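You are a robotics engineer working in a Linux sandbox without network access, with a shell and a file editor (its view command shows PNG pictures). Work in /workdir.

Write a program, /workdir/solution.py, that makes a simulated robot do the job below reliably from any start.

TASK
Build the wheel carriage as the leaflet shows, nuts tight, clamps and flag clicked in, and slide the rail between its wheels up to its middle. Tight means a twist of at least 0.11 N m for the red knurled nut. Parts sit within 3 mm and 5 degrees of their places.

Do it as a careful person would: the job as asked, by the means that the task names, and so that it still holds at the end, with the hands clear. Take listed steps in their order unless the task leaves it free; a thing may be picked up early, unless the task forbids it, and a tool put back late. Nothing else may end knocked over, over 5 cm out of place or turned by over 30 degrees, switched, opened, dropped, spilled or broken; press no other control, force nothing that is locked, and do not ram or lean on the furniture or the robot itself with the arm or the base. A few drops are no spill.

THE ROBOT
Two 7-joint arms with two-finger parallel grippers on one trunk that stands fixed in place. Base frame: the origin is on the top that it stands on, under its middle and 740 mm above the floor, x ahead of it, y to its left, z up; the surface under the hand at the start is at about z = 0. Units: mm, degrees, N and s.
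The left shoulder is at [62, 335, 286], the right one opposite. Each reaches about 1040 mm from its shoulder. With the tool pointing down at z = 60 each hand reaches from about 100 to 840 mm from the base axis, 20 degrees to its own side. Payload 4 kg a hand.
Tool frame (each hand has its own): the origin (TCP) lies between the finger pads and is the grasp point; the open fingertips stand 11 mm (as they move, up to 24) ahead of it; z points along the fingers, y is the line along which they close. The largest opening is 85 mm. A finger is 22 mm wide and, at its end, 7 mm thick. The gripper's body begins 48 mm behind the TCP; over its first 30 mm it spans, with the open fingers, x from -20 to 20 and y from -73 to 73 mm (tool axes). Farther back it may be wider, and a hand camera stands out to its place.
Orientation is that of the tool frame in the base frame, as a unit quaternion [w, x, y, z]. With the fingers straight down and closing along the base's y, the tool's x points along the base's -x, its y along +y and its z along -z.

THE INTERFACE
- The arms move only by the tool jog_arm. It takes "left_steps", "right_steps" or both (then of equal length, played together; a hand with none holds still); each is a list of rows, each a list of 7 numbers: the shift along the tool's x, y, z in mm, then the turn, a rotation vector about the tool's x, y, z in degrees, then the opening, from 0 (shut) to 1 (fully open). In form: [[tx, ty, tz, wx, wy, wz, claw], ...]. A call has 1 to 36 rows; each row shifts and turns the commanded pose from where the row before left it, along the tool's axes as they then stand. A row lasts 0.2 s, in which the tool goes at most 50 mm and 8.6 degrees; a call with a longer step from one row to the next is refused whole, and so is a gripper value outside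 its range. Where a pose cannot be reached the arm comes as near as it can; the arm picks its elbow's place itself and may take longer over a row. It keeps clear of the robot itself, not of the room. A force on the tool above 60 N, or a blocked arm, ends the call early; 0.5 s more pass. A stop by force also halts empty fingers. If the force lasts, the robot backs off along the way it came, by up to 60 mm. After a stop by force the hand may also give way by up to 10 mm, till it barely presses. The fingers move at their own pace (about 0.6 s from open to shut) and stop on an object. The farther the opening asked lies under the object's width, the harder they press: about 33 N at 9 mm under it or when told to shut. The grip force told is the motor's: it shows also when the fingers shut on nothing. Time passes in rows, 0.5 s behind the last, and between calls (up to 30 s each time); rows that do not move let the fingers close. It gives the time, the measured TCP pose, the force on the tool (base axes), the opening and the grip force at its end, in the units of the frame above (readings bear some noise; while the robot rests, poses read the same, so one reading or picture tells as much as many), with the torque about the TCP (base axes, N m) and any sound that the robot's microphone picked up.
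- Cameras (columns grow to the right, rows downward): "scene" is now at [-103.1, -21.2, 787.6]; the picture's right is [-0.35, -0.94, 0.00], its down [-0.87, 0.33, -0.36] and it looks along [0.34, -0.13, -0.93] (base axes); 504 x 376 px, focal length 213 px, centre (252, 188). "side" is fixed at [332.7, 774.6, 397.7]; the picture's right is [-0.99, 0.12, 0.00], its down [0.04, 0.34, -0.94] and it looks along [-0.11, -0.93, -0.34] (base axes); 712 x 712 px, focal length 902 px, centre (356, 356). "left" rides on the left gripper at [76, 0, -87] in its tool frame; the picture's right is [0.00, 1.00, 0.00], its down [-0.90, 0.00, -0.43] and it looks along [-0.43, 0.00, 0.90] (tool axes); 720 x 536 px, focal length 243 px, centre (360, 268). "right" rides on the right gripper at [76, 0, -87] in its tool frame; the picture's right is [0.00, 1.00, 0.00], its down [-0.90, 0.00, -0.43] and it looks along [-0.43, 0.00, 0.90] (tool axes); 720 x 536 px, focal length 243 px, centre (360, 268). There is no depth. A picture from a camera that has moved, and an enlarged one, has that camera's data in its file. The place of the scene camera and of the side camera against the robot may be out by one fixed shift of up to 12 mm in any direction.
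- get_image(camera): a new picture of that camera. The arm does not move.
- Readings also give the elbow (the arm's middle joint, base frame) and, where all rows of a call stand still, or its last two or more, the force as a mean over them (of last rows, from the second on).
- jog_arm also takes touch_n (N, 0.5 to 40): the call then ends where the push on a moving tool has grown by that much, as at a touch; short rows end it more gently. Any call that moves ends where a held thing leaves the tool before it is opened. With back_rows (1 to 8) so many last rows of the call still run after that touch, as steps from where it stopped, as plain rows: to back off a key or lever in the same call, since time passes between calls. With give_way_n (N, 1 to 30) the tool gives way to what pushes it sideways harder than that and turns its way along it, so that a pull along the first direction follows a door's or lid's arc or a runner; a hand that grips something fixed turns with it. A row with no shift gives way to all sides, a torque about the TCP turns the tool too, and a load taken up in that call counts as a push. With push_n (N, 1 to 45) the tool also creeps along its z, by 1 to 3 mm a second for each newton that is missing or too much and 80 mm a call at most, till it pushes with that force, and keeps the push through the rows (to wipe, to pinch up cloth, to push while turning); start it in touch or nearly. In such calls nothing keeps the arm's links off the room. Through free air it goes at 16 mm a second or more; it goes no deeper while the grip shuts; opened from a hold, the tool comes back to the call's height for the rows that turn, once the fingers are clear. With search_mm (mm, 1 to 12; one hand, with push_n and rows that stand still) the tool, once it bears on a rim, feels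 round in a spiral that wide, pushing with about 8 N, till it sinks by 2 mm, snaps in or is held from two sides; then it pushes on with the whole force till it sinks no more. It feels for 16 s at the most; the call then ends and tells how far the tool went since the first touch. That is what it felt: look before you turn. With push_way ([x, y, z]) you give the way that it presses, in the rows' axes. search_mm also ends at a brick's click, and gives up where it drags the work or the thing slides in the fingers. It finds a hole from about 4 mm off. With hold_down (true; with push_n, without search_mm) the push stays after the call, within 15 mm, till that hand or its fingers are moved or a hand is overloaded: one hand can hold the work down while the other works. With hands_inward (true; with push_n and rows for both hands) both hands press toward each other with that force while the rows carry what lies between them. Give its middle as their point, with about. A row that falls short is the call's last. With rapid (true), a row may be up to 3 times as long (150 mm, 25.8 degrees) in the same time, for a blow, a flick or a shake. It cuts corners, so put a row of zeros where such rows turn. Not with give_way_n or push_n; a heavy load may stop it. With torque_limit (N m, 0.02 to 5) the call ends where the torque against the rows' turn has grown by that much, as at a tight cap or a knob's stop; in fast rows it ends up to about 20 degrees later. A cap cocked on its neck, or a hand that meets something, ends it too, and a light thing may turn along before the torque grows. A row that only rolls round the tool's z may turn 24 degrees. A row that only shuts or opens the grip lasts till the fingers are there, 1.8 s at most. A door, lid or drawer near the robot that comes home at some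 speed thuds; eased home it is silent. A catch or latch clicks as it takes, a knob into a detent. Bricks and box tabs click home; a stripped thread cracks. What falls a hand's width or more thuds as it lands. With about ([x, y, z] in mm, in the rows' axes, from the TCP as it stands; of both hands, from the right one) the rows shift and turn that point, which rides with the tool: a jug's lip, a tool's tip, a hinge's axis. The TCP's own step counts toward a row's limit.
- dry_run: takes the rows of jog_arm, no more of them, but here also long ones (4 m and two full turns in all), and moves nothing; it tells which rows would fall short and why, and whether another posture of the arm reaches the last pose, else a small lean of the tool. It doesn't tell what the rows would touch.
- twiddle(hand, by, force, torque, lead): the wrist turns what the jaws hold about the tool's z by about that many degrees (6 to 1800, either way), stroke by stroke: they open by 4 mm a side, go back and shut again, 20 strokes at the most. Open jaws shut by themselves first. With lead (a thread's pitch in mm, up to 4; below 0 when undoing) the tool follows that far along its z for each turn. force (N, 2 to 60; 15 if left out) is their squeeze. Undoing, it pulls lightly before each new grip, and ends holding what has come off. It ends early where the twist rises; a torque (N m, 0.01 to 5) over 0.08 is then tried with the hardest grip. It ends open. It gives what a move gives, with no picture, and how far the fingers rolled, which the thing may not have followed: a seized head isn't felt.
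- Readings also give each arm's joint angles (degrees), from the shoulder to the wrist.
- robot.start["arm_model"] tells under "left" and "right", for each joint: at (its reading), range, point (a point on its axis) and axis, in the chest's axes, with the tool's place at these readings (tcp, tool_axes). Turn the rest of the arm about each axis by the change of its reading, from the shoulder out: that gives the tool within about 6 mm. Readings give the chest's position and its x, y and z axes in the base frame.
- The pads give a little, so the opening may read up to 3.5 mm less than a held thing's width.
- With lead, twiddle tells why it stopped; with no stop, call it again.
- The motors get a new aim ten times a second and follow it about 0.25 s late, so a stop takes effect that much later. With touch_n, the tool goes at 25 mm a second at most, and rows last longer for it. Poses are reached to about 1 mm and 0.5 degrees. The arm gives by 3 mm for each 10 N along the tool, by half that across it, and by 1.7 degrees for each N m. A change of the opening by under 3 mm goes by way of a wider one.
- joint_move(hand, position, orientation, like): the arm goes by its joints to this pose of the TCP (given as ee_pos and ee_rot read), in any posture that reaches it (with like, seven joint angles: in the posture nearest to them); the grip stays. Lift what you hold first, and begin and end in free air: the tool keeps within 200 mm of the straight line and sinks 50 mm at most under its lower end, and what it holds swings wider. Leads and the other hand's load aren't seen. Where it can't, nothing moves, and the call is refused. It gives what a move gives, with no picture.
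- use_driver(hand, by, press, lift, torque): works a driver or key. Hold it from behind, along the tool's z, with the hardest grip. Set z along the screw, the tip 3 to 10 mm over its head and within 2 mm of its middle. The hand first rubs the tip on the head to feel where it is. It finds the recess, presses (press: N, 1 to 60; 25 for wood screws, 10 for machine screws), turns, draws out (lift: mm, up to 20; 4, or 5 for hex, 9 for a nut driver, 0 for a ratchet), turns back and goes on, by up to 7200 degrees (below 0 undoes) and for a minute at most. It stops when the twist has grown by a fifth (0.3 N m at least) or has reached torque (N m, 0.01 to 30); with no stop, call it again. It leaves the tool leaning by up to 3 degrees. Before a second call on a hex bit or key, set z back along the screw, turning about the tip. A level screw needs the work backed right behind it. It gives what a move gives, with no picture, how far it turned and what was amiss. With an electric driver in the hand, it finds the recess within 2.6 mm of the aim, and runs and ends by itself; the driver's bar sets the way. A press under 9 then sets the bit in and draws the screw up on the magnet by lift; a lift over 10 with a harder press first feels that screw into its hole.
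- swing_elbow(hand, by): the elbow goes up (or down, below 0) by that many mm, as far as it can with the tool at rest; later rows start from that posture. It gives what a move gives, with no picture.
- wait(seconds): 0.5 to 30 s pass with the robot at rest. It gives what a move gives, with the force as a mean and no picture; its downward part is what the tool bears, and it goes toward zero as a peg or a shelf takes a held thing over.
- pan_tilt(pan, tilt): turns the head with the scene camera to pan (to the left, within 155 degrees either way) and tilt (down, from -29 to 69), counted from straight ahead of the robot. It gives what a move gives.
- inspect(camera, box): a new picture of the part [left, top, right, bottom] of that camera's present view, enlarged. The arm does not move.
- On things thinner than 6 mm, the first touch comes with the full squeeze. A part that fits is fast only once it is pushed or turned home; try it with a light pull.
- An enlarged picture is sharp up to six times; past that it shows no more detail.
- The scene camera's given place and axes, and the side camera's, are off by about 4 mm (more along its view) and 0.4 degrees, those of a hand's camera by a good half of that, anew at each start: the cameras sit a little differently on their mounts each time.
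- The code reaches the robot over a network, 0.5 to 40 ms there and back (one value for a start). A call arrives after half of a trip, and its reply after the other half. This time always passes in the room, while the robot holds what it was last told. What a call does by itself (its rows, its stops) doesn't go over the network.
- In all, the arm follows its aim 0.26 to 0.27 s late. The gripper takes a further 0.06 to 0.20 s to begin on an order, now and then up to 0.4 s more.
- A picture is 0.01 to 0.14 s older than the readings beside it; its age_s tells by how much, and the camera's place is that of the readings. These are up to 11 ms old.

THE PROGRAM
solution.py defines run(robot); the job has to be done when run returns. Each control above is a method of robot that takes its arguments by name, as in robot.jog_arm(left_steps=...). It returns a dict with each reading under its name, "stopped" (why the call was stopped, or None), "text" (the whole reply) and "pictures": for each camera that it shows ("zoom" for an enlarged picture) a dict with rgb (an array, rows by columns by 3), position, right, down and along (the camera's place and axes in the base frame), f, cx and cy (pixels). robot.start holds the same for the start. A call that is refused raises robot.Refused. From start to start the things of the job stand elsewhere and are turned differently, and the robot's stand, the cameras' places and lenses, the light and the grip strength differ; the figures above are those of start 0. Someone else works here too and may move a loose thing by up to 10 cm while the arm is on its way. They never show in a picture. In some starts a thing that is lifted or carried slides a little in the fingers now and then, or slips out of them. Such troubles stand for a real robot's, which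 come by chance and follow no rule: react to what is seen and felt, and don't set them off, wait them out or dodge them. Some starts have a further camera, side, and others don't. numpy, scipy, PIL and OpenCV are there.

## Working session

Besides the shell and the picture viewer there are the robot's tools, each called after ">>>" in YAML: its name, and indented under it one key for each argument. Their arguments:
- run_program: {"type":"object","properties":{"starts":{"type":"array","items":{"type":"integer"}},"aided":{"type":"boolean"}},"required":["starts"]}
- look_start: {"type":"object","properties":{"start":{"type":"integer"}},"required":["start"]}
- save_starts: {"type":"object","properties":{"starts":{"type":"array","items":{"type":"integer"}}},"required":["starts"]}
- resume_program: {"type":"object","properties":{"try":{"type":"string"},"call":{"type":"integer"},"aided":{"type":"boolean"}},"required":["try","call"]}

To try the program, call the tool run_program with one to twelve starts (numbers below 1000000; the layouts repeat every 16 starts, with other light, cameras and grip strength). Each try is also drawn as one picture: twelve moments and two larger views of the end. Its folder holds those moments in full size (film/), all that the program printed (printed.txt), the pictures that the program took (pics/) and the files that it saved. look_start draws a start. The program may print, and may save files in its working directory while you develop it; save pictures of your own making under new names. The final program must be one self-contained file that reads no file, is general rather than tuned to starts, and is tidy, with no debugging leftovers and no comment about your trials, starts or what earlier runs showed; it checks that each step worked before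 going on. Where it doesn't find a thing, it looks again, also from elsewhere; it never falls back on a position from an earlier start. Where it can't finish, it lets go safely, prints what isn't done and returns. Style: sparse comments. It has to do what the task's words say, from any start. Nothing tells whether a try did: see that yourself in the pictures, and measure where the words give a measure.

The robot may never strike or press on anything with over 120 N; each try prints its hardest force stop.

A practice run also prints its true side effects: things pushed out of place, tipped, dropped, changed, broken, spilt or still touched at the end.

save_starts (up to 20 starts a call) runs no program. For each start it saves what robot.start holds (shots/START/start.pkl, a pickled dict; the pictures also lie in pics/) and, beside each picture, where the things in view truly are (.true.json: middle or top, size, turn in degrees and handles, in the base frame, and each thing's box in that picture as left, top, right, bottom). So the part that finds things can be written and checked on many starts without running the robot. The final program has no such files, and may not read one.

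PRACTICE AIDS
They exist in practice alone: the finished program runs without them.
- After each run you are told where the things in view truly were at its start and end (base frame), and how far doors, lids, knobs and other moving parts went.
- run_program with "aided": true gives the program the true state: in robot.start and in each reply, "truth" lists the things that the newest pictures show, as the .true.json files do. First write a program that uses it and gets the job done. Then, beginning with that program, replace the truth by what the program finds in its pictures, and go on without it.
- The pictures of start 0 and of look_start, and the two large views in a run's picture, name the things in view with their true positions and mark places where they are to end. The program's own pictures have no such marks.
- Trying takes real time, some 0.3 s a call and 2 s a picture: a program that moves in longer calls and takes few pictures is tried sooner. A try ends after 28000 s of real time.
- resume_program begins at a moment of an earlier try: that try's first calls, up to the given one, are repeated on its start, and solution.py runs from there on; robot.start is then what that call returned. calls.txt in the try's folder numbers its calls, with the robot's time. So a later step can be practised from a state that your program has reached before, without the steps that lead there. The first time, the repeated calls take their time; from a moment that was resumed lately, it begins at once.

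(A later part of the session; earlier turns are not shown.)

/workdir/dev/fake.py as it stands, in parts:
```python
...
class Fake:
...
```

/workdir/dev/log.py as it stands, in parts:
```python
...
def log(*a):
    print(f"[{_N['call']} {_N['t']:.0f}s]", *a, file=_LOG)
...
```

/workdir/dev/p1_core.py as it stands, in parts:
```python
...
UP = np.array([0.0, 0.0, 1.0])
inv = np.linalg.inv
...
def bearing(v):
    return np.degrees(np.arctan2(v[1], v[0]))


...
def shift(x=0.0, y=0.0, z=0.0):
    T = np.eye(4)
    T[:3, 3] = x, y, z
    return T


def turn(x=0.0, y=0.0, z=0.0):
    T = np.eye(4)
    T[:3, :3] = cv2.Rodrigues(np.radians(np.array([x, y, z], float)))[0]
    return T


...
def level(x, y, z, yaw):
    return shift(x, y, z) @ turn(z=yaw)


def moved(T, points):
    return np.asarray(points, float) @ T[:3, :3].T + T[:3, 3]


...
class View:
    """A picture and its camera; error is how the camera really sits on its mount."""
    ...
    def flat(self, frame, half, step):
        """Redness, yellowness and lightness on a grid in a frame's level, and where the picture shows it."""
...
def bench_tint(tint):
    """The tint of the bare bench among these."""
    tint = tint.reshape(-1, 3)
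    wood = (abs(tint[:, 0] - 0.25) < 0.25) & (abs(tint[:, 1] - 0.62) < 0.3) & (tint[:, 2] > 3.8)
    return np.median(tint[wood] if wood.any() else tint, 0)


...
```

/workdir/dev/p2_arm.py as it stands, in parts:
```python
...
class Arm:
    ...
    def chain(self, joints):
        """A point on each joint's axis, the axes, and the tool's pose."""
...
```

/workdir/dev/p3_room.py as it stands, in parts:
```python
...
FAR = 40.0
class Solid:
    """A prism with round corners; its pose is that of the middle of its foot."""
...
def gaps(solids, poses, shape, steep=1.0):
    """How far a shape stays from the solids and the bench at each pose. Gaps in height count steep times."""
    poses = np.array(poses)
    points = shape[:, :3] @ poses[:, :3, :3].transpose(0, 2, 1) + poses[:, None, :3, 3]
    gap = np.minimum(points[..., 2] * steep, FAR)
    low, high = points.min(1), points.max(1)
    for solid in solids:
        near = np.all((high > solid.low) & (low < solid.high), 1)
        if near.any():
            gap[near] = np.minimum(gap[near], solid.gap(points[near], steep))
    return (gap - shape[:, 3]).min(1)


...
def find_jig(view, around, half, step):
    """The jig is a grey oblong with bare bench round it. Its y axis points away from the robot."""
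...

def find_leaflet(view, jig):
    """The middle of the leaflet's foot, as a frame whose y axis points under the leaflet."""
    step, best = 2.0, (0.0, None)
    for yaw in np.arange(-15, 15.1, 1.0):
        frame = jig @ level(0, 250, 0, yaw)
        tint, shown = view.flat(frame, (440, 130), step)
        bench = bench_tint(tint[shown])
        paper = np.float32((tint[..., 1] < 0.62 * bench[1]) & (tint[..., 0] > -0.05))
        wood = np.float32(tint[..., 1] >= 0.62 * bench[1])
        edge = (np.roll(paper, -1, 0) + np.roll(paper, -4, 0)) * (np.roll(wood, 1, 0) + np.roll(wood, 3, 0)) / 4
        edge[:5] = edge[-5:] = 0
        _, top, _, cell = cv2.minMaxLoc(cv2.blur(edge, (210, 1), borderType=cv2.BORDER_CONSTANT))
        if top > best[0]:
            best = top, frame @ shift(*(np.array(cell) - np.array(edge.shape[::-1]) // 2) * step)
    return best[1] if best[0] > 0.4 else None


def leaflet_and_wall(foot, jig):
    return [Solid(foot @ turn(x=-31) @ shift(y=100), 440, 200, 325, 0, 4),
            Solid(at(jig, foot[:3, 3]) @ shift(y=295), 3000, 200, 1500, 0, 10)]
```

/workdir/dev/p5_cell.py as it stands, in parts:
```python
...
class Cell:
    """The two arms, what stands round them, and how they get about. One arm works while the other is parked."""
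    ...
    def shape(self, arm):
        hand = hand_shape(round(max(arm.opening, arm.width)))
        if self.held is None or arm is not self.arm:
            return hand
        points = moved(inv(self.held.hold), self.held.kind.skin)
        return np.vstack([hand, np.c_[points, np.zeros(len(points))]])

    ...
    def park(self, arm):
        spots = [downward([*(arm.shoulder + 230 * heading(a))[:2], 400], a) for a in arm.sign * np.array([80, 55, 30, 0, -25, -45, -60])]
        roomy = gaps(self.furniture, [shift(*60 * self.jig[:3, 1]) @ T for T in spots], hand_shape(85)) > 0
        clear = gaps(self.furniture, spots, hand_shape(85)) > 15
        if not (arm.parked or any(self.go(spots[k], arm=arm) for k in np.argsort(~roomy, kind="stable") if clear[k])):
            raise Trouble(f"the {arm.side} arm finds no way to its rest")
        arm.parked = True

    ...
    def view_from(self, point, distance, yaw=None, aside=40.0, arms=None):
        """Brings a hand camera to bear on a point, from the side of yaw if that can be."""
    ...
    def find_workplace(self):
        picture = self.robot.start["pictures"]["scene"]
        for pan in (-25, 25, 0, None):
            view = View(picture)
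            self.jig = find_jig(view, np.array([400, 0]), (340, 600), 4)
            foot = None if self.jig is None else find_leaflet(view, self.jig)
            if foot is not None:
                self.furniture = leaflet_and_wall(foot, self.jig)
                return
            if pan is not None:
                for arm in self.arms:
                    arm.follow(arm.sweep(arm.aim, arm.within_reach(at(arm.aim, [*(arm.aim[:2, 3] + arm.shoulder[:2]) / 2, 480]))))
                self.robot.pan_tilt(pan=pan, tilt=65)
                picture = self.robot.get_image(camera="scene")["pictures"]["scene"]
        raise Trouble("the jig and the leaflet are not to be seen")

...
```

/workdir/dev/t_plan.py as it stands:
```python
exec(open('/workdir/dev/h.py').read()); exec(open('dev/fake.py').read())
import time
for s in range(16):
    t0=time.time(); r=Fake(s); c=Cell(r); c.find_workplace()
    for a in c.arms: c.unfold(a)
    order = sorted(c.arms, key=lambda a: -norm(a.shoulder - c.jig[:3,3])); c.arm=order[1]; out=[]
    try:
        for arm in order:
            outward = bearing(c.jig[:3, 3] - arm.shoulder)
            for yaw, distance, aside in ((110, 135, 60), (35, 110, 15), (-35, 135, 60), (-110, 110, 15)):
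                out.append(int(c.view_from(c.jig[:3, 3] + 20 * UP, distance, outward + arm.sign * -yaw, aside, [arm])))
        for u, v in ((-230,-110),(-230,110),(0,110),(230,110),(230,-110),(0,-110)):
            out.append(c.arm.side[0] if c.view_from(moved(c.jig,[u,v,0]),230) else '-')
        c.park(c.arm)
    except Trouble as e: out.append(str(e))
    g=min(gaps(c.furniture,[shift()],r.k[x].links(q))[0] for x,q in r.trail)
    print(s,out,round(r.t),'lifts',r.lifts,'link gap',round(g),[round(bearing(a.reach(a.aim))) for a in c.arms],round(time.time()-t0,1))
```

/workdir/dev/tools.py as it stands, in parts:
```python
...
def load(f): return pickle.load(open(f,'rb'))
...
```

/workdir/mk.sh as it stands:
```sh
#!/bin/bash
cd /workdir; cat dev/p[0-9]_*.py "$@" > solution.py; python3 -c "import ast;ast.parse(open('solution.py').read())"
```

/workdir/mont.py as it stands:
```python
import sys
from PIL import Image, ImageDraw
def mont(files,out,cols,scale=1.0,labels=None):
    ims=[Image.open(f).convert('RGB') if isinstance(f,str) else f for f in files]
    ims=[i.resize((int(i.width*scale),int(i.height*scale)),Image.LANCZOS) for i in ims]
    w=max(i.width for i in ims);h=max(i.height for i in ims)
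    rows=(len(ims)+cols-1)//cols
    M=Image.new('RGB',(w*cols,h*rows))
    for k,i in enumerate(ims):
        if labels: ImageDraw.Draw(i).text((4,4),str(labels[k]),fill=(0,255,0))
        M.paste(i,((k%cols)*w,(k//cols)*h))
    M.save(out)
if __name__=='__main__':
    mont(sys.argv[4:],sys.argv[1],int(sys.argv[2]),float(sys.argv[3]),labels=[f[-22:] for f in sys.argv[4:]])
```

```bash
cd /workdir; python3 - <<'EOF'
s=open('dev/p3_room.py').read()
s=s.replace('''    gap = np.minimum(points[..., 2] * steep, FAR)
    low, high = points.min(1), points.max(1)
''','''    gap = points[..., 2] * steep
    low, high = (points - shape[:, 3:]).min(1), (points + shape[:, 3:]).max(1)
''').replace("return (gap - shape[:, 3]).min(1)","return np.minimum((gap - shape[:, 3]).min(1), FAR)")
open('dev/p3_room.py','w').write(s)
EOF
python3 dev/t_plan.py | grep -v jump; ./mk.sh dev/log.py dev/x5.py
```

```text
0 [1, 1, 1, 1, 1, 1, 1, 1, 'l', 'l', 'l', 'l', 'l', 'l'] 82 lifts 4 link gap 40 [-80, 80] 1.7
1 [1, 1, 1, 1, 1, 1, 1, 1, 'l', 'l', 'l', 'l', 'l', 'l'] 72 lifts 5 link gap 40 [-80, 80] 1.6
2 [1, 1, 1, 1, 1, 1, 1, 1, 'l', 'l', 'l', 'l', 'l', 'l'] 74 lifts 4 link gap 40 [-80, 80] 1.7
3 [1, 1, 1, 1, 1, 1, 1, 1, 'r', 'r', 'r', 'r', 'r', 'r'] 64 lifts 1 link gap 24 [-80, -45] 1.7
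4 [1, 1, 1, 1, 1, 1, 1, 1, 'r', 'r', 'r', 'r', 'r', 'r'] 57 lifts 1 link gap 40 [-80, -25] 1.5
5 [1, 1, 1, 1, 1, 1, 1, 1, 'l', 'l', 'l', 'l', 'l', 'l'] 80 lifts 3 link gap 40 [-80, 80] 1.6
6 [1, 1, 1, 1, 1, 1, 1, 1, 'r', 'r', 'r', 'r', 'r', 'r'] 60 lifts 3 link gap 40 [-80, -45] 1.5
7 [1, 1, 1, 1, 1, 1, 1, 1, 'r', 'r', 'r', 'r', 'r', 'r'] 56 lifts 1 link gap 40 [-80, -25] 1.5
8 [1, 1, 1, 1, 1, 1, 1, 1, 'l', 'l', 'l', 'l', 'l', 'l'] 78 lifts 6 link gap 40 [-80, 80] 1.6
9 [1, 1, 1, 1, 1, 1, 1, 1, 'r', 'r', 'r', 'r', 'r', 'r'] 72 lifts 2 link gap 22 [-80, -45] 2.0
10 [1, 1, 1, 1, 1, 1, 1, 1, 'r', 'r', 'r', 'r', 'r', 'r'] 59 lifts 2 link gap 29 [-80, -45] 1.6
11 [1, 1, 1, 1, 1, 1, 1, 1, 'l', 'l', 'l', 'l', 'l', 'l'] 73 lifts 4 link gap 40 [-80, 80] 1.6
12 [1, 1, 1, 1, 1, 1, 1, 1, 'r', 'r', 'r', 'r', 'r', 'r'] 60 lifts 2 link gap 26 [-80, -45] 1.6
13 [1, 1, 1, 1, 1, 1, 1, 1, 'r', 'r', 'r', 'r', 'r', 'r'] 77 lifts 4 link gap 40 [-80, 80] 1.6
14 [1, 1, 1, 1, 1, 1, 1, 1, 'r', 'r', 'r', 'r', 'r', 'r'] 77 lifts 2 link gap 40 [-80, 80] 1.7
15 [1, 1, 1, 1, 1, 1, 1, 1, 'l', 'l', 'l', 'l', 'l', 'l'] 65 lifts 3 link gap 40 [25, 80] 1.6
```

>>> run_program:
  starts: [5,9,10,11,12,14,15,4]
  aided: true

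```text
start 5: the program ran to its end; ended at 100 s after 77 calls; force stops 0; side effects: none; picture: runs/018_start5/film.png
truly, at the start (base frame, mm): round spacer middle [249.0, -119.0, 5.0], turned 30.0 degrees; guide wheel middle [191.0, 176.0, 5.0], turned -64.0 degrees; round spacer middle [233.0, -158.0, 5.0], turned 78.0 degrees; round spacer middle [115.0, -74.0, 5.0], turned 162.0 degrees; guide wheel middle [256.0, 113.0, 5.0], turned -74.0 degrees; round spacer middle [88.0, 63.0, 5.0], turned -20.0 degrees; guide wheel middle [293.0, 179.0, 5.0], turned -37.0 degrees; round spacer middle [312.0, 90.0, 5.0], turned 87.0 degrees; hex spacer middle [125.0, 24.0, 5.0], turned -48.0 degrees; top plate middle [337.0, -178.0, 18.0], turned -99.0 degrees; slotted rail middle [359.0, 62.0, 10.0], turned -81.0 degrees; red knurled nut middle [68.0, -33.0, 6.0], turned -106.0 degrees; red knurled nut middle [103.0, -129.0, 6.0], turned -90.0 degrees; red knurled nut middle [172.0, -89.0, 6.0], turned -80.0 degrees; belt clamp middle [311.0, -239.0, 16.0], turned -99.0 degrees; belt clamp middle [306.0, -274.0, 16.0], turned -99.0 degrees
truly, at the end (base frame, mm): round spacer middle [249.0, -119.0, 5.0], turned 30.0 degrees; guide wheel middle [191.0, 176.0, 5.0], turned -64.0 degrees; round spacer middle [233.0, -158.0, 5.0], turned 78.0 degrees; round spacer middle [115.0, -74.0, 5.0], turned 162.0 degrees; guide wheel middle [256.0, 113.0, 5.0], turned -74.0 degrees; round spacer middle [88.0, 63.0, 5.0], turned -20.0 degrees; guide wheel middle [293.0, 179.0, 5.0], turned -37.0 degrees; round spacer middle [312.0, 90.0, 5.0], turned 87.0 degrees; hex spacer middle [125.0, 24.0, 5.0], turned -48.0 degrees; top plate middle [337.0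, -178.0, 18.0], turned -99.0 degrees; slotted rail middle [359.0, 62.0, 10.0], turned -81.0 degrees; red knurled nut middle [68.0, -33.0, 6.0], turned -106.0 degrees; red knurled nut middle [103.0, -129.0, 6.0], turned -90.0 degrees; red knurled nut middle [172.0, -89.0, 6.0], turned -80.0 degrees; belt clamp middle [311.0, -239.0, 16.0], turned -99.0 degrees; belt clamp middle [306.0, -274.0, 16.0], turned -99.0 degrees
right True [245.12, 9.95] -90.09 [-1.68, 3.01, 0.59, 0.23, 0.08, 0.02] 34.2
left True [244.63, 8.91] -90.31 [-0.45, 0.45, -2.74, 0.12, -0.03, 0.14] 65.0
16 things {'call': 77, 'pic': 22, 't': 99.5, 't0': 1797974013.287376} 118.76798748970032

start 9: the program crashed; ended at 25 s after 19 calls; force stops 0; side effects: none; picture: runs/018_start9/film.png
truly, at the start (base frame, mm): round spacer middle [184.0, -514.0, 5.0], turned 58.0 degrees; guide wheel middle [221.0, -158.0, 5.0], turned -20.0 degrees; round spacer middle [288.0, -493.0, 5.0], turned -112.0 degrees; round spacer middle [320.0, -200.0, 5.0], turned 80.0 degrees; guide wheel middle [160.0, -132.0, 5.0], turned -33.0 degrees; round spacer middle [328.0, -414.0, 5.0], turned -153.0 degrees; guide wheel middle [186.0, -36.0, 5.0], turned -17.0 degrees; round spacer middle [213.0, -334.0, 5.0], turned 110.0 degrees; hex spacer middle [267.0, 17.0, 5.0], turned 129.0 degrees; top plate middle [472.0, -306.0, 18.0], turned -70.0 degrees; slotted rail middle [352.0, -142.0, 10.0], turned -46.0 degrees; red knurled nut middle [362.0, -382.0, 6.0], turned -155.0 degrees; red knurled nut middle [188.0, -458.0, 6.0], turned -37.0 degrees; red knurled nut middle [407.0, -477.0, 6.0], turned -12.0 degrees; belt clamp middle [480.0, -373.0, 16.0], turned -70.0 degrees; belt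 clamp middle [492.0, -406.0, 16.0], turned -70.0 degrees
truly, at the end (base frame, mm): round spacer middle [184.0, -514.0, 5.0], turned 58.0 degrees; guide wheel middle [221.0, -158.0, 5.0], turned -20.0 degrees; round spacer middle [288.0, -493.0, 5.0], turned -112.0 degrees; round spacer middle [320.0, -200.0, 5.0], turned 80.0 degrees; guide wheel middle [160.0, -132.0, 5.0], turned -33.0 degrees; round spacer middle [328.0, -414.0, 5.0], turned -153.0 degrees; guide wheel middle [186.0, -36.0, 5.0], turned -17.0 degrees; round spacer middle [213.0, -334.0, 5.0], turned 110.0 degrees; hex spacer middle [267.0, 17.0, 5.0], turned 129.0 degrees; top plate middle [472.0, -306.0, 18.0], turned -70.0 degrees; slotted rail middle [352.0, -142.0, 10.0], turned -46.0 degrees; red knurled nut middle [362.0, -382.0, 6.0], turned -155.0 degrees; red knurled nut middle [188.0, -458.0, 6.0], turned -37.0 degrees; red knurled nut middle [407.0, -477.0, 6.0], turned -12.0 degrees; belt clamp middle [480.0, -373.0, 16.0], turned -70.0 degrees; belt clamp middle [492.0, -406.0, 16.0], turned -70.0 degrees
left True [271.4, -278.94] -45.14 [-2.11, 1.27, -2.59, -0.22, -0.19, -0.05] 17.9
Traceback (most recent call last):
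  File "solution.py", line 865, in run
    ok = c.calibrate(a); print(a.side, ok, np.round(c.jig[:2,3],2).tolist(), round(bearing(c.jig[:2,0]),2), np.round(a.camera_error,2).tolist(), _N['t'])
  File "solution.py", line 787, in calibrate
    if self.view_from(self.jig[:3, 3] + 20 * UP, distance, outward + arm.sign * -yaw, aside, [arm]):
       ~~~~~~~~~~~~~~^^^^^^^^^^^^^^^^^^^^^^^^^^^^^^^^^^^^^^^^^^^^^^^^^^^^^^^^^^^^^^^^^^^^^^^^^^^^^^
  File "solution.py", line 765, in view_from
    return self.take_best(options) is not None
           ~~~~~~~~~~~~~~^^^^^^^^^
  File "solution.py", line 743, in take_best
    self.use(arm)
    ~~~~~~~~^^^^^
  File "solution.py", line 721, in use
    self.park(self.arm)
    ~~~~~~~~~^^^^^^^^^^
  File "solution.py", line 715, in park
    if not (arm.parked or any(self.go(spots[k], arm=arm) for k in np.argsort(~roomy, kind="stable") if clear[k])):
                          ~~~^^^^^^^^^^^^^^^^^^^^^^^^^^^^^^^^^^^^^^^^^^^^^^^^^^^^^^^^^^^^^^^^^^^^^^^^^^^^^^^^^^^
  File "solution.py", line 715, in <genexpr>
    if not (arm.parked or any(self.go(spots[k], arm=arm) for k in np.argsort(~roomy, kind="stable") if clear[k])):
                              ~~~~~~~^^^^^^^^^^^^^^^^^^^
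  File "solution.py", line 847, in g
    r = f(self, *a, **k); after(self, r, *a, **k); return r
  File "solution.py", line 698, in go
    raise Trouble(f"the {arm.side} arm was stopped on its way: {stopped}")
<run_path>.Trouble: the left arm was stopped on its way: stopped in row 4 (left hand): the arm was blocked (upper arm on something outside); the commanded pose is now the measured one

start 10: the program ran to its end; ended at 80 s after 76 calls; force stops 0; side effects: none; picture: runs/018_start10/film.png
truly, at the start (base frame, mm): round spacer middle [198.0, -154.0, 5.0], turned -8.0 degrees; guide wheel middle [183.0, -85.0, 5.0], turned -80.0 degrees; round spacer middle [353.0, -103.0, 5.0], turned 144.0 degrees; round spacer middle [168.0, -283.0, 5.0], turned -165.0 degrees; guide wheel middle [261.0, -57.0, 5.0], turned -63.0 degrees; round spacer middle [420.0, -156.0, 5.0], turned -56.0 degrees; guide wheel middle [176.0, -17.0, 5.0], turned -82.0 degrees; round spacer middle [271.0, 92.0, 5.0], turned 28.0 degrees; hex spacer middle [220.0, 23.0, 5.0], turned 144.0 degrees; top plate middle [500.0, -222.0, 18.0], turned -52.0 degrees; slotted rail middle [408.0, -55.0, 10.0], turned -39.0 degrees; red knurled nut middle [379.0, -275.0, 6.0], turned -71.0 degrees; red knurled nut middle [443.0, -318.0, 6.0], turned -24.0 degrees; red knurled nut middle [475.0, -382.0, 6.0], turned -10.0 degrees; belt clamp middle [527.0, -283.0, 16.0], turned -52.0 degrees; belt clamp middle [549.0, -310.0, 16.0], turned -52.0 degrees
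truly, at the end (base frame, mm): round spacer middle [198.0, -154.0, 5.0], turned -8.0 degrees; guide wheel middle [183.0, -85.0, 5.0], turned -80.0 degrees; round spacer middle [353.0, -103.0, 5.0], turned 144.0 degrees; round spacer middle [168.0, -283.0, 5.0], turned -165.0 degrees; guide wheel middle [261.0, -57.0, 5.0], turned -63.0 degrees; round spacer middle [420.0, -156.0, 5.0], turned -56.0 degrees; guide wheel middle [176.0, -17.0, 5.0], turned -82.0 degrees; round spacer middle [271.0, 92.0, 5.0], turned 28.0 degrees; hex spacer middle [220.0, 23.0, 5.0], turned 144.0 degrees; top plate middle [500.0, -222.0, 18.0], turned -52.0 degrees; slotted rail middle [408.0, -55.0, 10.0], turned -39.0 degrees; red knurled nut middle [379.0, -275.0, 6.0], turned -71.0 degrees; red knurled nut middle [443.0, -318.0, 6.0], turned -24.0 degrees; red knurled nut middle [475.0, -382.0, 6.0], turned -10.0 degrees; belt clamp middle [527.0, -283.0, 16.0], turned -52.0 degrees; belt clamp middle [549.0, -310.0, 16.0], turned -52.0 degrees
left True [306.32, -172.85] -44.75 [1.55, 1.38, -5.52, 0.11, -0.19, -0.05] 16.8
right True [307.46, -172.81] -45.06 [-0.5, 1.3, -1.86, 0.12, -0.07, -0.15] 40.1
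16 things {'call': 76, 'pic': 22, 't': 79.6, 't0': 1797973992.6419733} 107.53541088104248

start 11: the program ran to its end; ended at 117 s after 87 calls; force stops 0; side effects: none; picture: runs/018_start11/film.png
truly, at the start (base frame, mm): round spacer middle [254.0, -107.0, 5.0], turned -107.0 degrees; guide wheel middle [268.0, 113.0, 5.0], turned 113.0 degrees; round spacer middle [277.0, 163.0, 5.0], turned -10.0 degrees; round spacer middle [276.0, 308.0, 5.0], turned -95.0 degrees; guide wheel middle [353.0, 181.0, 5.0], turned -117.0 degrees; round spacer middle [205.0, 116.0, 5.0], turned 49.0 degrees; guide wheel middle [322.0, 234.0, 5.0], turned -90.0 degrees; round spacer middle [435.0, 188.0, 5.0], turned -179.0 degrees; hex spacer middle [105.0, 35.0, 5.0], turned -6.0 degrees; top plate middle [356.0, -164.0, 18.0], turned -96.0 degrees; slotted rail middle [427.0, 43.0, 10.0], turned -87.0 degrees; red knurled nut middle [127.0, -78.0, 6.0], turned -93.0 degrees; red knurled nut middle [198.0, -94.0, 6.0], turned 15.0 degrees; red knurled nut middle [149.0, -221.0, 6.0], turned 20.0 degrees; belt clamp middle [334.0, -227.0, 16.0], turned -96.0 degrees; belt clamp middle [287.0, -253.0, 7.0], turned 77.0 degrees
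truly, at the end (base frame, mm): round spacer middle [254.0, -107.0, 5.0], turned -107.0 degrees; guide wheel middle [268.0, 113.0, 5.0], turned 113.0 degrees; round spacer middle [277.0, 163.0, 5.0], turned -10.0 degrees; round spacer middle [276.0, 308.0, 5.0], turned -95.0 degrees; guide wheel middle [353.0, 181.0, 5.0], turned -117.0 degrees; round spacer middle [205.0, 116.0, 5.0], turned 49.0 degrees; guide wheel middle [322.0, 234.0, 5.0], turned -90.0 degrees; round spacer middle [435.0, 188.0, 5.0], turned -179.0 degrees; hex spacer middle [105.0, 35.0, 5.0], turned -6.0 degrees; top plate middle [356.0, -164.0, 18.0], turned -96.0 degrees; slotted rail middle [427.0, 43.0, 10.0], turned -87.0 degrees; red knurled nut middle [127.0, -78.0, 6.0], turned -93.0 degrees; red knurled nut middle [198.0, -94.0, 6.0], turned 15.0 degrees; red knurled nut middle [149.0, -221.0, 6.0], turned 20.0 degrees; belt clamp middle [334.0, -227.0, 16.0], turned -96.0 degrees; belt clamp middle [287.0, -253.0, 7.0], turned 77.0 degrees
right True [244.66, 10.19] -89.91 [2.04, -0.41, 4.19, 0.06, 0.06, 0.03] 21.8
left True [245.26, 9.29] -89.95 [-0.85, 1.51, -1.96, -0.02, 0.21, -0.04] 50.2
16 things {'call': 87, 'pic': 23, 't': 117.5, 't0': 1797973991.5758622} 130.97828459739685

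start 12: the program ran to its end; ended at 92 s after 79 calls; force stops 0; side effects: none; picture: runs/018_start12/film.png
truly, at the start (base frame, mm): round spacer middle [444.0, -392.0, 5.0], turned 106.0 degrees; guide wheel middle [162.0, -175.0, 5.0], turned -6.0 degrees; round spacer middle [321.0, -147.0, 5.0], turned 161.0 degrees; round spacer middle [357.0, -167.0, 5.0], turned -99.0 degrees; guide wheel middle [129.0, -68.0, 5.0], turned -138.0 degrees; round spacer middle [336.0, -14.0, 5.0], turned -169.0 degrees; guide wheel middle [208.0, -87.0, 5.0], turned -71.0 degrees; round spacer middle [165.0, -104.0, 5.0], turned 23.0 degrees; hex spacer middle [90.0, -1.0, 5.0], turned -150.0 degrees; top plate middle [472.0, -252.0, 18.0], turned -36.0 degrees; slotted rail middle [284.0, -40.0, 10.0], turned -39.0 degrees; red knurled nut middle [256.0, -380.0, 6.0], turned -43.0 degrees; red knurled nut middle [333.0, -291.0, 6.0], turned -51.0 degrees; red knurled nut middle [285.0, -361.0, 6.0], turned -45.0 degrees; belt clamp middle [515.0, -303.0, 16.0], turned -36.0 degrees; belt clamp middle [581.0, -345.0, 10.0], turned 37.0 degrees
truly, at the end (base frame, mm): round spacer middle [444.0, -392.0, 5.0], turned 106.0 degrees; guide wheel middle [162.0, -175.0, 5.0], turned -6.0 degrees; round spacer middle [321.0, -147.0, 5.0], turned 161.0 degrees; round spacer middle [357.0, -167.0, 5.0], turned -99.0 degrees; guide wheel middle [129.0, -68.0, 5.0], turned -138.0 degrees; round spacer middle [336.0, -14.0, 5.0], turned -169.0 degrees; guide wheel middle [208.0, -87.0, 5.0], turned -71.0 degrees; round spacer middle [165.0, -104.0, 5.0], turned 23.0 degrees; hex spacer middle [90.0, -1.0, 5.0], turned -150.0 degrees; top plate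 middle [472.0, -252.0, 18.0], turned -36.0 degrees; slotted rail middle [284.0, -40.0, 10.0], turned -39.0 degrees; red knurled nut middle [256.0, -380.0, 6.0], turned -43.0 degrees; red knurled nut middle [333.0, -291.0, 6.0], turned -51.0 degrees; red knurled nut middle [285.0, -361.0, 6.0], turned -45.0 degrees; belt clamp middle [515.0, -303.0, 16.0], turned -36.0 degrees; belt clamp middle [581.0, -345.0, 10.0], turned 37.0 degrees
left True [271.25, -209.18] -45.12 [-0.07, 0.09, 0.36, -0.17, 0.12, 0.09] 17.4
right True [272.1, -208.43] -44.9 [-0.37, 1.24, 1.02, 0.2, 0.04, 0.04] 41.3
16 things {'call': 79, 'pic': 23, 't': 91.6, 't0': 1797974014.9894888} 128.2208502292633

start 14: the program ran to its end; ended at 113 s after 84 calls; force stops 0; side effects: none; picture: runs/018_start14/film.png
truly, at the start (base frame, mm): round spacer middle [281.0, -52.0, 5.0], turned -170.0 degrees; guide wheel middle [254.0, 66.0, 5.0], turned -87.0 degrees; round spacer middle [204.0, 67.0, 5.0], turned 26.0 degrees; round spacer middle [272.0, -125.0, 5.0], turned 19.0 degrees; guide wheel middle [223.0, 141.0, 5.0], turned 25.0 degrees; round spacer middle [110.0, -105.0, 5.0], turned 77.0 degrees; guide wheel middle [284.0, 167.0, 5.0], turned -56.0 degrees; round spacer middle [148.0, 92.0, 5.0], turned 178.0 degrees; hex spacer middle [63.0, -78.0, 5.0], turned -85.0 degrees; top plate middle [286.0, -208.0, 18.0], turned -119.0 degrees; slotted rail middle [360.0, 30.0, 10.0], turned -90.0 degrees; red knurled nut middle [160.0, -141.0, 6.0], turned -81.0 degrees; red knurled nut middle [147.0, -195.0, 6.0], turned -54.0 degrees; red knurled nut middle [94.0, -142.0, 6.0], turned -98.0 degrees; belt clamp middle [241.0, -257.0, 16.0], turned -119.0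 degrees; belt clamp middle [207.0, -284.0, 15.0], turned -31.0 degrees
truly, at the end (base frame, mm): round spacer middle [281.0, -52.0, 5.0], turned -170.0 degrees; guide wheel middle [254.0, 66.0, 5.0], turned -87.0 degrees; round spacer middle [204.0, 67.0, 5.0], turned 26.0 degrees; round spacer middle [272.0, -125.0, 5.0], turned 19.0 degrees; guide wheel middle [223.0, 141.0, 5.0], turned 25.0 degrees; round spacer middle [110.0, -105.0, 5.0], turned 77.0 degrees; guide wheel middle [284.0, 167.0, 5.0], turned -56.0 degrees; round spacer middle [148.0, 92.0, 5.0], turned 178.0 degrees; hex spacer middle [63.0, -78.0, 5.0], turned -85.0 degrees; top plate middle [286.0, -208.0, 18.0], turned -119.0 degrees; slotted rail middle [360.0, 30.0, 10.0], turned -90.0 degrees; red knurled nut middle [160.0, -141.0, 6.0], turned -81.0 degrees; red knurled nut middle [147.0, -195.0, 6.0], turned -54.0 degrees; red knurled nut middle [94.0, -142.0, 6.0], turned -98.0 degrees; belt clamp middle [241.0, -257.0, 16.0], turned -119.0 degrees; belt clamp middle [207.0, -284.0, 15.0], turned -31.0 degrees
left True [195.89, -39.82] -90.0 [2.93, -1.7, 4.42, -0.26, -0.09, -0.08] 16.9
right True [194.64, -40.11] -90.02 [-1.7, 1.65, 4.34, 0.1, -0.03, 0.03] 51.1
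16 things {'call': 84, 'pic': 23, 't': 112.6, 't0': 1797973991.6834517} 131.6668360233307

start 15: the program ran to its end; ended at 89 s after 75 calls; force stops 0; side effects: none; picture: runs/018_start15/film.png
truly, at the start (base frame, mm): round spacer middle [375.0, -1.0, 5.0], turned -12.0 degrees; guide wheel middle [420.0, 297.0, 5.0], turned 32.0 degrees; round spacer middle [375.0, 333.0, 5.0], turned -62.0 degrees; round spacer middle [367.0, 283.0, 5.0], turned -127.0 degrees; guide wheel middle [461.0, 192.0, 5.0], turned -111.0 degrees; round spacer middle [587.0, 277.0, 5.0], turned -10.0 degrees; guide wheel middle [537.0, 265.0, 5.0], turned -170.0 degrees; round spacer middle [583.0, 376.0, 5.0], turned -41.0 degrees; hex spacer middle [243.0, 305.0, 5.0], turned 155.0 degrees; top plate middle [259.0, 54.0, 18.0], turned -156.0 degrees; slotted rail middle [487.0, 125.0, 10.0], turned -122.0 degrees; red knurled nut middle [165.0, 195.0, 6.0], turned -152.0 degrees; red knurled nut middle [216.0, 154.0, 6.0], turned -154.0 degrees; red knurled nut middle [122.0, 124.0, 6.0], turned -128.0 degrees; belt clamp middle [193.0, 42.0, 16.0], turned -156.0 degrees; belt clamp middle [161.0, 28.0, 16.0], turned -156.0 degrees
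truly, at the end (base frame, mm): round spacer middle [375.0, -1.0, 5.0], turned -12.0 degrees; guide wheel middle [420.0, 297.0, 5.0], turned 32.0 degrees; round spacer middle [375.0, 333.0, 5.0], turned -62.0 degrees; round spacer middle [367.0, 283.0, 5.0], turned -127.0 degrees; guide wheel middle [461.0, 192.0, 5.0], turned -111.0 degrees; round spacer middle [587.0, 277.0, 5.0], turned -10.0 degrees; guide wheel middle [537.0, 265.0, 5.0], turned -170.0 degrees; round spacer middle [583.0, 376.0, 5.0], turned -41.0 degrees; hex spacer middle [243.0, 305.0, 5.0], turned 155.0 degrees; top plate middle [259.0, 54.0, 18.0], turned -156.0 degrees; slotted rail middle [487.0, 125.0, 10.0], turned -122.0 degrees; red knurled nut middle [165.0, 195.0, 6.0], turned -152.0 degrees; red knurled nut middle [216.0, 154.0, 6.0], turned -154.0 degrees; red knurled nut middle [122.0, 124.0, 6.0], turned -128.0 degrees; belt clamp middle [193.0, 42.0, 16.0], turned -156.0 degrees; belt clamp middle [161.0, 28.0, 16.0], turned -156.0 degrees
right True [321.96, 187.43] -135.1 [0.92, -0.75, 0.07, 0.13, 0.06, -0.14] 25.6
left True [321.21, 186.82] -135.2 [-0.79, -0.85, 2.32, 0.12, -0.12, 0.13] 49.5
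16 things {'call': 75, 'pic': 22, 't': 89.2, 't0': 1797974015.4415858} 116.824063539505

start 4: the program ran to its end; ended at 78 s after 70 calls; force stops 0; side effects: none; picture: runs/018_start4/film.png
truly, at the start (base frame, mm): round spacer middle [267.0, -327.0, 5.0], turned 108.0 degrees; guide wheel middle [402.0, -134.0, 5.0], turned -60.0 degrees; round spacer middle [170.0, -61.0, 5.0], turned -84.0 degrees; round spacer middle [271.0, -199.0, 5.0], turned 150.0 degrees; guide wheel middle [328.0, -137.0, 5.0], turned -24.0 degrees; round spacer middle [377.0, 37.0, 5.0], turned -128.0 degrees; guide wheel middle [241.0, -57.0, 5.0], turned -48.0 degrees; round spacer middle [309.0, -207.0, 5.0], turned -101.0 degrees; hex spacer middle [512.0, -210.0, 5.0], turned -136.0 degrees; top plate middle [591.0, -333.0, 18.0], turned -33.0 degrees; slotted rail middle [476.0, -112.0, 10.0], turned -43.0 degrees; red knurled nut middle [380.0, -448.0, 6.0], turned -177.0 degrees; red knurled nut middle [418.0, -466.0, 6.0], turned -22.0 degrees; red knurled nut middle [551.0, -437.0, 6.0], turned -56.0 degrees; belt clamp middle [637.0, -382.0, 16.0], turned -33.0 degrees; belt clamp middle [666.0, -402.0, 16.0], turned -33.0 degrees
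truly, at the end (base frame, mm): round spacer middle [267.0, -327.0, 5.0], turned 108.0 degrees; guide wheel middle [402.0, -134.0, 5.0], turned -60.0 degrees; round spacer middle [170.0, -61.0, 5.0], turned -84.0 degrees; round spacer middle [271.0, -199.0, 5.0], turned 150.0 degrees; guide wheel middle [328.0, -137.0, 5.0], turned -24.0 degrees; round spacer middle [377.0, 37.0, 5.0], turned -128.0 degrees; guide wheel middle [241.0, -57.0, 5.0], turned -48.0 degrees; round spacer middle [309.0, -207.0, 5.0], turned -101.0 degrees; hex spacer middle [512.0, -210.0, 5.0], turned -136.0 degrees; top plate middle [591.0, -333.0, 18.0], turned -33.0 degrees; slotted rail middle [476.0, -112.0, 10.0], turned -43.0 degrees; red knurled nut middle [380.0, -448.0, 6.0], turned -177.0 degrees; red knurled nut middle [418.0, -466.0, 6.0], turned -22.0 degrees; red knurled nut middle [551.0, -437.0, 6.0], turned -56.0 degrees; belt clamp middle [637.0, -382.0, 16.0], turned -33.0 degrees; belt clamp middle [666.0, -402.0, 16.0], turned -33.0 degrees
left True [412.87, -280.19] -44.79 [0.95, -3.85, 2.4, -0.09, 0.12, -0.15] 17.9
right True [413.46, -279.22] -45.12 [-0.15, 1.62, 3.84, -0.04, -0.09, -0.1] 39.8
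16 things {'call': 70, 'pic': 22, 't': 77.9, 't0': 1797973992.790949} 107.59679913520813
```

```bash
cd /workdir
cut -c1-200 runs/018_start9/log.txt; tail -5 runs/018_start9/calls.txt | cut -c1-200; grep -h swing_elbow runs/018_start*/log.txt | cut -c1-160 | head -5; grep -c dry runs/018_start*/log.txt; grep -h dry runs/018_start*/log.txt | cut -c1-230 | head
cat > dev/t9.py <<'EOF'
exec(open('/workdir/dev/h.py').read()); exec(open('dev/fake.py').read())
r=Fake(9); c=Cell(r); c.find_workplace(); L=c.arms[1]; arm=L
outward = bearing(c.jig[:3, 3] - arm.shoulder)
for yaw, distance, aside in ((110, 135, 60), (35, 110, 15), (-35, 135, 60), (-110, 110, 15)): c.view_from(c.jig[:3, 3] + 20 * UP, distance, outward + arm.sign * -yaw, aside, [arm])
n=len(r.trail); c.park(L); J=level(271.4,-278.9,0,-45.1)
for x,q in r.trail[n::2]:
    P,_,T=L.chain(q); print(q.round().astype(int), 'elbow',P[3].round(), 'v',moved(inv(J),P[3])[:2].round(),'tcp',T[:3,3].round())
print(moved(inv(J),L.shoulder), moved(inv(J),c.furniture[1].corners)[:2])
EOF
python3 dev/t9.py
```

```text
[0 0s] jig [ 272. -284.] -48.00000000000001
[2 4s] go right [ 100.  -556.6  400. ] yaw -80 swing 0 True off [-0.2 -0.1 -0.8] J [-50 -13  22 100   5  92  -8]
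[4 8s] go left [ 332. -285.  155.] yaw 179 swing 0 True off [-0.6  0.  -0.3] J [ 69  59  10  38  -8  84 118]
[7 11s] go left [ 274.6 -262.1  130. ] yaw -106 swing 0 True off [ 0.4 -0.3  0.6] J [ 80  53  25  58 -21  72  48]
[10 15s] go left [ 221.9 -241.3  155. ] yaw -36 swing 0 True off [ 0.7 -0.4  0.5] J [ 93  50  41  67 -31  74 -18]
[13 18s] go left [ 258.8 -285.9  130. ] yaw 39 swing 0 True off [ 0.1 -0.2 -0.5] J [ 91  62  54  52 -46  83 -90]
[17 23s] swing_elbow left hand out of reach, approached as far as the arm can: row 1
[19 25s] jog_arm the left upper arm leant on something, up to 53 N | hardest press of base, trunk or arm so far: 50 N | stops so far: 1 | stopped in row 4 (left hand): the arm was blocked (upper arm o
15 18.6 s dry_run
16 21.8 s jog_arm
17 22.6 s swing_elbow
18 22.7 s dry_run
19 24.7 s jog_arm
[17 22s] swing_elbow left hand out of reach, approached as far as the arm can: row 1
[18 30s] swing_elbow right hand out of reach, approached as far as the arm can: row 1
[74 99s] swing_elbow right hand out of reach, approached as far as the arm can: row 1
[77 103s] swing_elbow right hand out of reach, approached as far as the arm can: row 1
[83 115s] swing_elbow right hand out of reach, approached as far as the arm can: row 1
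runs/018_start10/log.txt:3
runs/018_start11/log.txt:0
runs/018_start12/log.txt:0
runs/018_start14/log.txt:0
runs/018_start15/log.txt:0
runs/018_start4/log.txt:0
runs/018_start5/log.txt:0
runs/018_start9/log.txt:0
[35 44s] dry right_steps right hand would fall short: row 7, 8, 9 (row 7: the arm would meet the other arm; short by 6.0 mm and 0.0 degrees; no clear posture reaches the last pose from here; it does with the tool turned by [13.0, 
[36 44s] dry right_steps right hand would fall short: row 7, 8, 9 (row 7: the arm would meet the other arm; short by 6.0 mm and 0.0 degrees; no clear posture reaches the last pose from here; it does with the tool turned by [13.0, 
[37 44s] dry right_steps right hand would fall short: row 10, 12, 13, 14 (row 10: the arm would meet the other arm; short by 24.0 mm and 0.0 degrees; no clear posture reaches the last pose from here; it does with the tool turned b
[ 92  58  54  58 -43  82 -82] elbow [ 55. -28. 507.] v [-331.   24.] tcp [ 258. -263.  148.]
[ 96  48  54  72 -38  78 -66] elbow [ 35.  14. 563.] v [-375.   39.] tcp [ 253. -201.  184.]
[ 99  38  55  83 -32  75 -53] elbow [ 25.  66. 612.] v [-418.   69.] tcp [ 248. -140.  220.]
[103  28  57  91 -24  74 -42] elbow [ 24. 129. 654.] v [-464.  112.] tcp [243. -78. 256.]
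[107  17  58  97 -15  75 -34] elbow [ 31. 204. 686.] v [-512.  170.] tcp [238. -17. 292.]
[113   4  59 100  -4  78 -31] elbow [ 54. 294. 705.] v [-559.  251.] tcp [233.  44. 328.]
[117 -11  54 102   9  85 -31] elbow [101. 393. 700.] v [-596.  354.] tcp [228. 106. 364.]
[ 52  -8   2 100   0  88 -10] elbow [ 27. 381. 702.] v [-639.  293.] tcp [225. 137. 382.]
[ 52 -11   4 100   1  91  -4] elbow [ 17. 394. 699.] v [-656.  294.] tcp [224. 157. 394.]
[ 52 -12   5 100   1  92  -2] elbow [ 11. 400. 698.] v [-664.  295.] tcp [223. 167. 400.]
[-580.39  280.06  285.5 ] [[ 1579.41   530.33     0.  ]
 [-1416.75   682.11     0.  ]]
```

```bash
cd /workdir; grep -h -B1 -A1 swing_elbow runs/018_start{11,14,15,5}/log.txt | grep -v '^--' | sed 's/off \[[^]]*\]//; s/hand out of.*//' | cut -c1-130 | head -24
python3 - <<'EOF'
s=open('/workdir/dev/p3_room.py').read()
a=s.index('def find_leaflet')
s=s[:a]+'''def bench_edge(view, jig, distance, half, length):
    """The middle of a straight edge beyond the jig where the bench gives way to something pale."""
    step, best = 2.0, (0.0, None)
    for yaw in np.arange(-12, 12.1, 0.75):
        frame = jig @ level(0, distance, 0, yaw)
        tint, shown = view.flat(frame, half, step)
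        limit = 0.65 * bench_tint(tint[shown])[1]
        pale, wood = np.float32(shown & (tint[..., 1] < limit) & (tint[..., 0] > -0.05)), np.float32(tint[..., 1] >= limit)
        edge = (np.roll(pale, -1, 0) + np.roll(pale, -5, 0)) * (np.roll(wood, 1, 0) + np.roll(wood, 4, 0)) / 4
        edge[:6] = edge[-6:] = 0
        _, top, _, cell = cv2.minMaxLoc(cv2.blur(edge, (int(length / step), 1), borderType=cv2.BORDER_CONSTANT))
        if top > best[0]:
            best = top, frame @ shift(*(np.array(cell) - np.array(edge.shape[::-1]) // 2) * step)
    return best[1] if best[0] * length > 150 else None


def find_furniture(view, jig):
    """The leaflet on its stand and the wall behind it."""
    foot, wall = bench_edge(view, jig, 230, (440, 90), 420), bench_edge(view, jig, 430, (800, 100), 1600)
    if foot is None or wall is None:
        return None
    return [Solid(foot @ turn(x=-31) @ shift(y=100), 440, 200, 325, 0, 4), Solid(wall @ shift(y=100), 4000, 200, 1500, 0, 10)]
'''
open('/workdir/dev/p3_room.py','w').write(s)
s=open('/workdir/dev/p5_cell.py').read()
s=s.replace('''            foot = None if self.jig is None else find_leaflet(view, self.jig)
            if foot is not None:
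                self.furniture = leaflet_and_wall(foot, self.jig)
                return
''','''            self.furniture = None if self.jig is None else find_furniture(view, self.jig)
            if self.furniture:
                return
''')
open('/workdir/dev/p5_cell.py','w').write(s)
EOF
cat > dev/t_scene.py <<'EOF'
exec(open('/workdir/dev/h.py').read())
for s in range(16):
    st = pickle.load(open(f'shots/{s}/start.pkl','rb')); v = View(st['pictures']['scene'])
    J = find_jig(v, np.array([400,0]), (340,600), 4); foot, wall = bench_edge(v, J, 230, (440, 90), 420), bench_edge(v, J, 430, (800, 100), 1600)
    if wall is None: print(s,'none'); continue
    print(s, 'wall yaw', bearing(wall[:2,0]), 'jig-wall', -moved(inv(wall),J[:3,3])[1].round(), 'foot-wall', -moved(inv(wall),foot[:3,3])[1].round(), 'shoulder', -moved(inv(wall),[60,330,0])[1].round(), 'foot', moved(inv(J),foot[:3,3]).round()[:2])
EOF
python3 dev/t_scene.py
```

```text
[14 22s] go right [234.   18.7 130. ] yaw -48 swing 0 True  J [  75   25   16  113   -9   44 -102]
[18 30s] swing_elbow right 
[20 32s] go right [  99.8 -556.6  400. ] yaw -80 swing 0 True  J [ 24 -40  45 101  28 107 -57]
[71 95s] go left [ 99.8 556.4 400. ] yaw 80 swing 0 True  J [-25 -18  37 101  11  94 -19]
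[74 99s] swing_elbow right 
[77 103s] swing_elbow right 
[79 110s] go right [107.3  53.6  93. ] yaw 60 swing 12 True  J [ 49  49 -56 102  40  66 -61]
[80 110s] hover hex spacer v021 [105.0, 35.0, 5.0] 0
[83 115s] swing_elbow right 
[83 115s] go right [427.  43. 140.] yaw 60 swing 0 True  J [ 38  39 -13  84  10  58   7]
[13 17s] go left [182.4 -51.5 130. ] yaw 39 swing 0 True  J [104  31  46 111 -29  50 -83]
[17 25s] swing_elbow left 
[20 30s] swing_elbow left 
[22 32s] go left [ 99.7 556.5 400. ] yaw 80 swing 0 True  J [-35 -15  32 100   8  93 -13]
[54 76s] survey 0 -110 v014
[58 88s] swing_elbow right 
[58 88s] go right [ 224.9 -278.4  103. ] yaw -120 swing 12 True  J [  40   16   28  141  -10   37 -123]
[74 99s] hover round spacer v020 [272.0, -125.0, 5.0] 0
[77 106s] swing_elbow right 
[77 106s] go right [ 63. -78.  95.] yaw 90 swing 0 True  J [ 72  18 -21 138  15  26 -16]
[15 26s] go right [312.7 197.4 130. ] yaw -47 swing 0 True  J [ 88  54  52  71 -42  74 -84]
[19 33s] swing_elbow right 
[19 33s] go right [ 268.5 -232.6  400. ] yaw 25 swing 0 True  J [ 60 -14  25 100   6  93 -10]
[46 63s] survey 230 -110 v013
0 wall yaw -90.5 jig-wall 450.0 foot-wall 236.0 shoulder 633.0 foot [  6. 214.]
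1 wall yaw -90.5 jig-wall 450.0 foot-wall 225.0 shoulder 692.0 foot [ 34. 226.]
2 wall yaw -90.25 jig-wall 454.0 foot-wall 229.0 shoulder 635.0 foot [ 18. 224.]
3 wall yaw -44.74999999999999 jig-wall 450.0 foot-wall 232.0 shoulder 223.0 foot [ 10. 218.]
4 wall yaw -45.0 jig-wall 455.0 foot-wall 242.0 shoulder 276.0 foot [ 94. 219.]
5 wall yaw -89.49999999999999 jig-wall 450.0 foot-wall 228.0 shoulder 627.0 foot [-31. 223.]
6 wall yaw -44.74999999999999 jig-wall 446.0 foot-wall 227.0 shoulder 207.0 foot [ 90. 218.]
7 wall yaw -45.49999999999999 jig-wall 456.0 foot-wall 221.0 shoulder 273.0 foot [-88. 237.]
8 wall yaw -90.5 jig-wall 448.0 foot-wall 219.0 shoulder 643.0 foot [-52. 228.]
9 wall yaw -45.0 jig-wall 449.0 foot-wall 236.0 shoulder 165.0 foot [ 45. 216.]
10 wall yaw -44.74999999999999 jig-wall 458.0 foot-wall 252.0 shoulder 276.0 foot [119. 205.]
11 wall yaw -90.5 jig-wall 450.0 foot-wall 226.0 shoulder 637.0 foot [ 40. 225.]
12 wall yaw -44.74999999999999 jig-wall 458.0 foot-wall 222.0 shoulder 234.0 foot [  8. 235.]
13 wall yaw -90.5 jig-wall 458.0 foot-wall 241.0 shoulder 597.0 foot [-123.  214.]
14 wall yaw -90.25 jig-wall 446.0 foot-wall 241.0 shoulder 575.0 foot [-14. 205.]
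15 wall yaw -134.25 jig-wall 448.0 foot-wall 220.0 shoulder 733.0 foot [-62. 230.]
```

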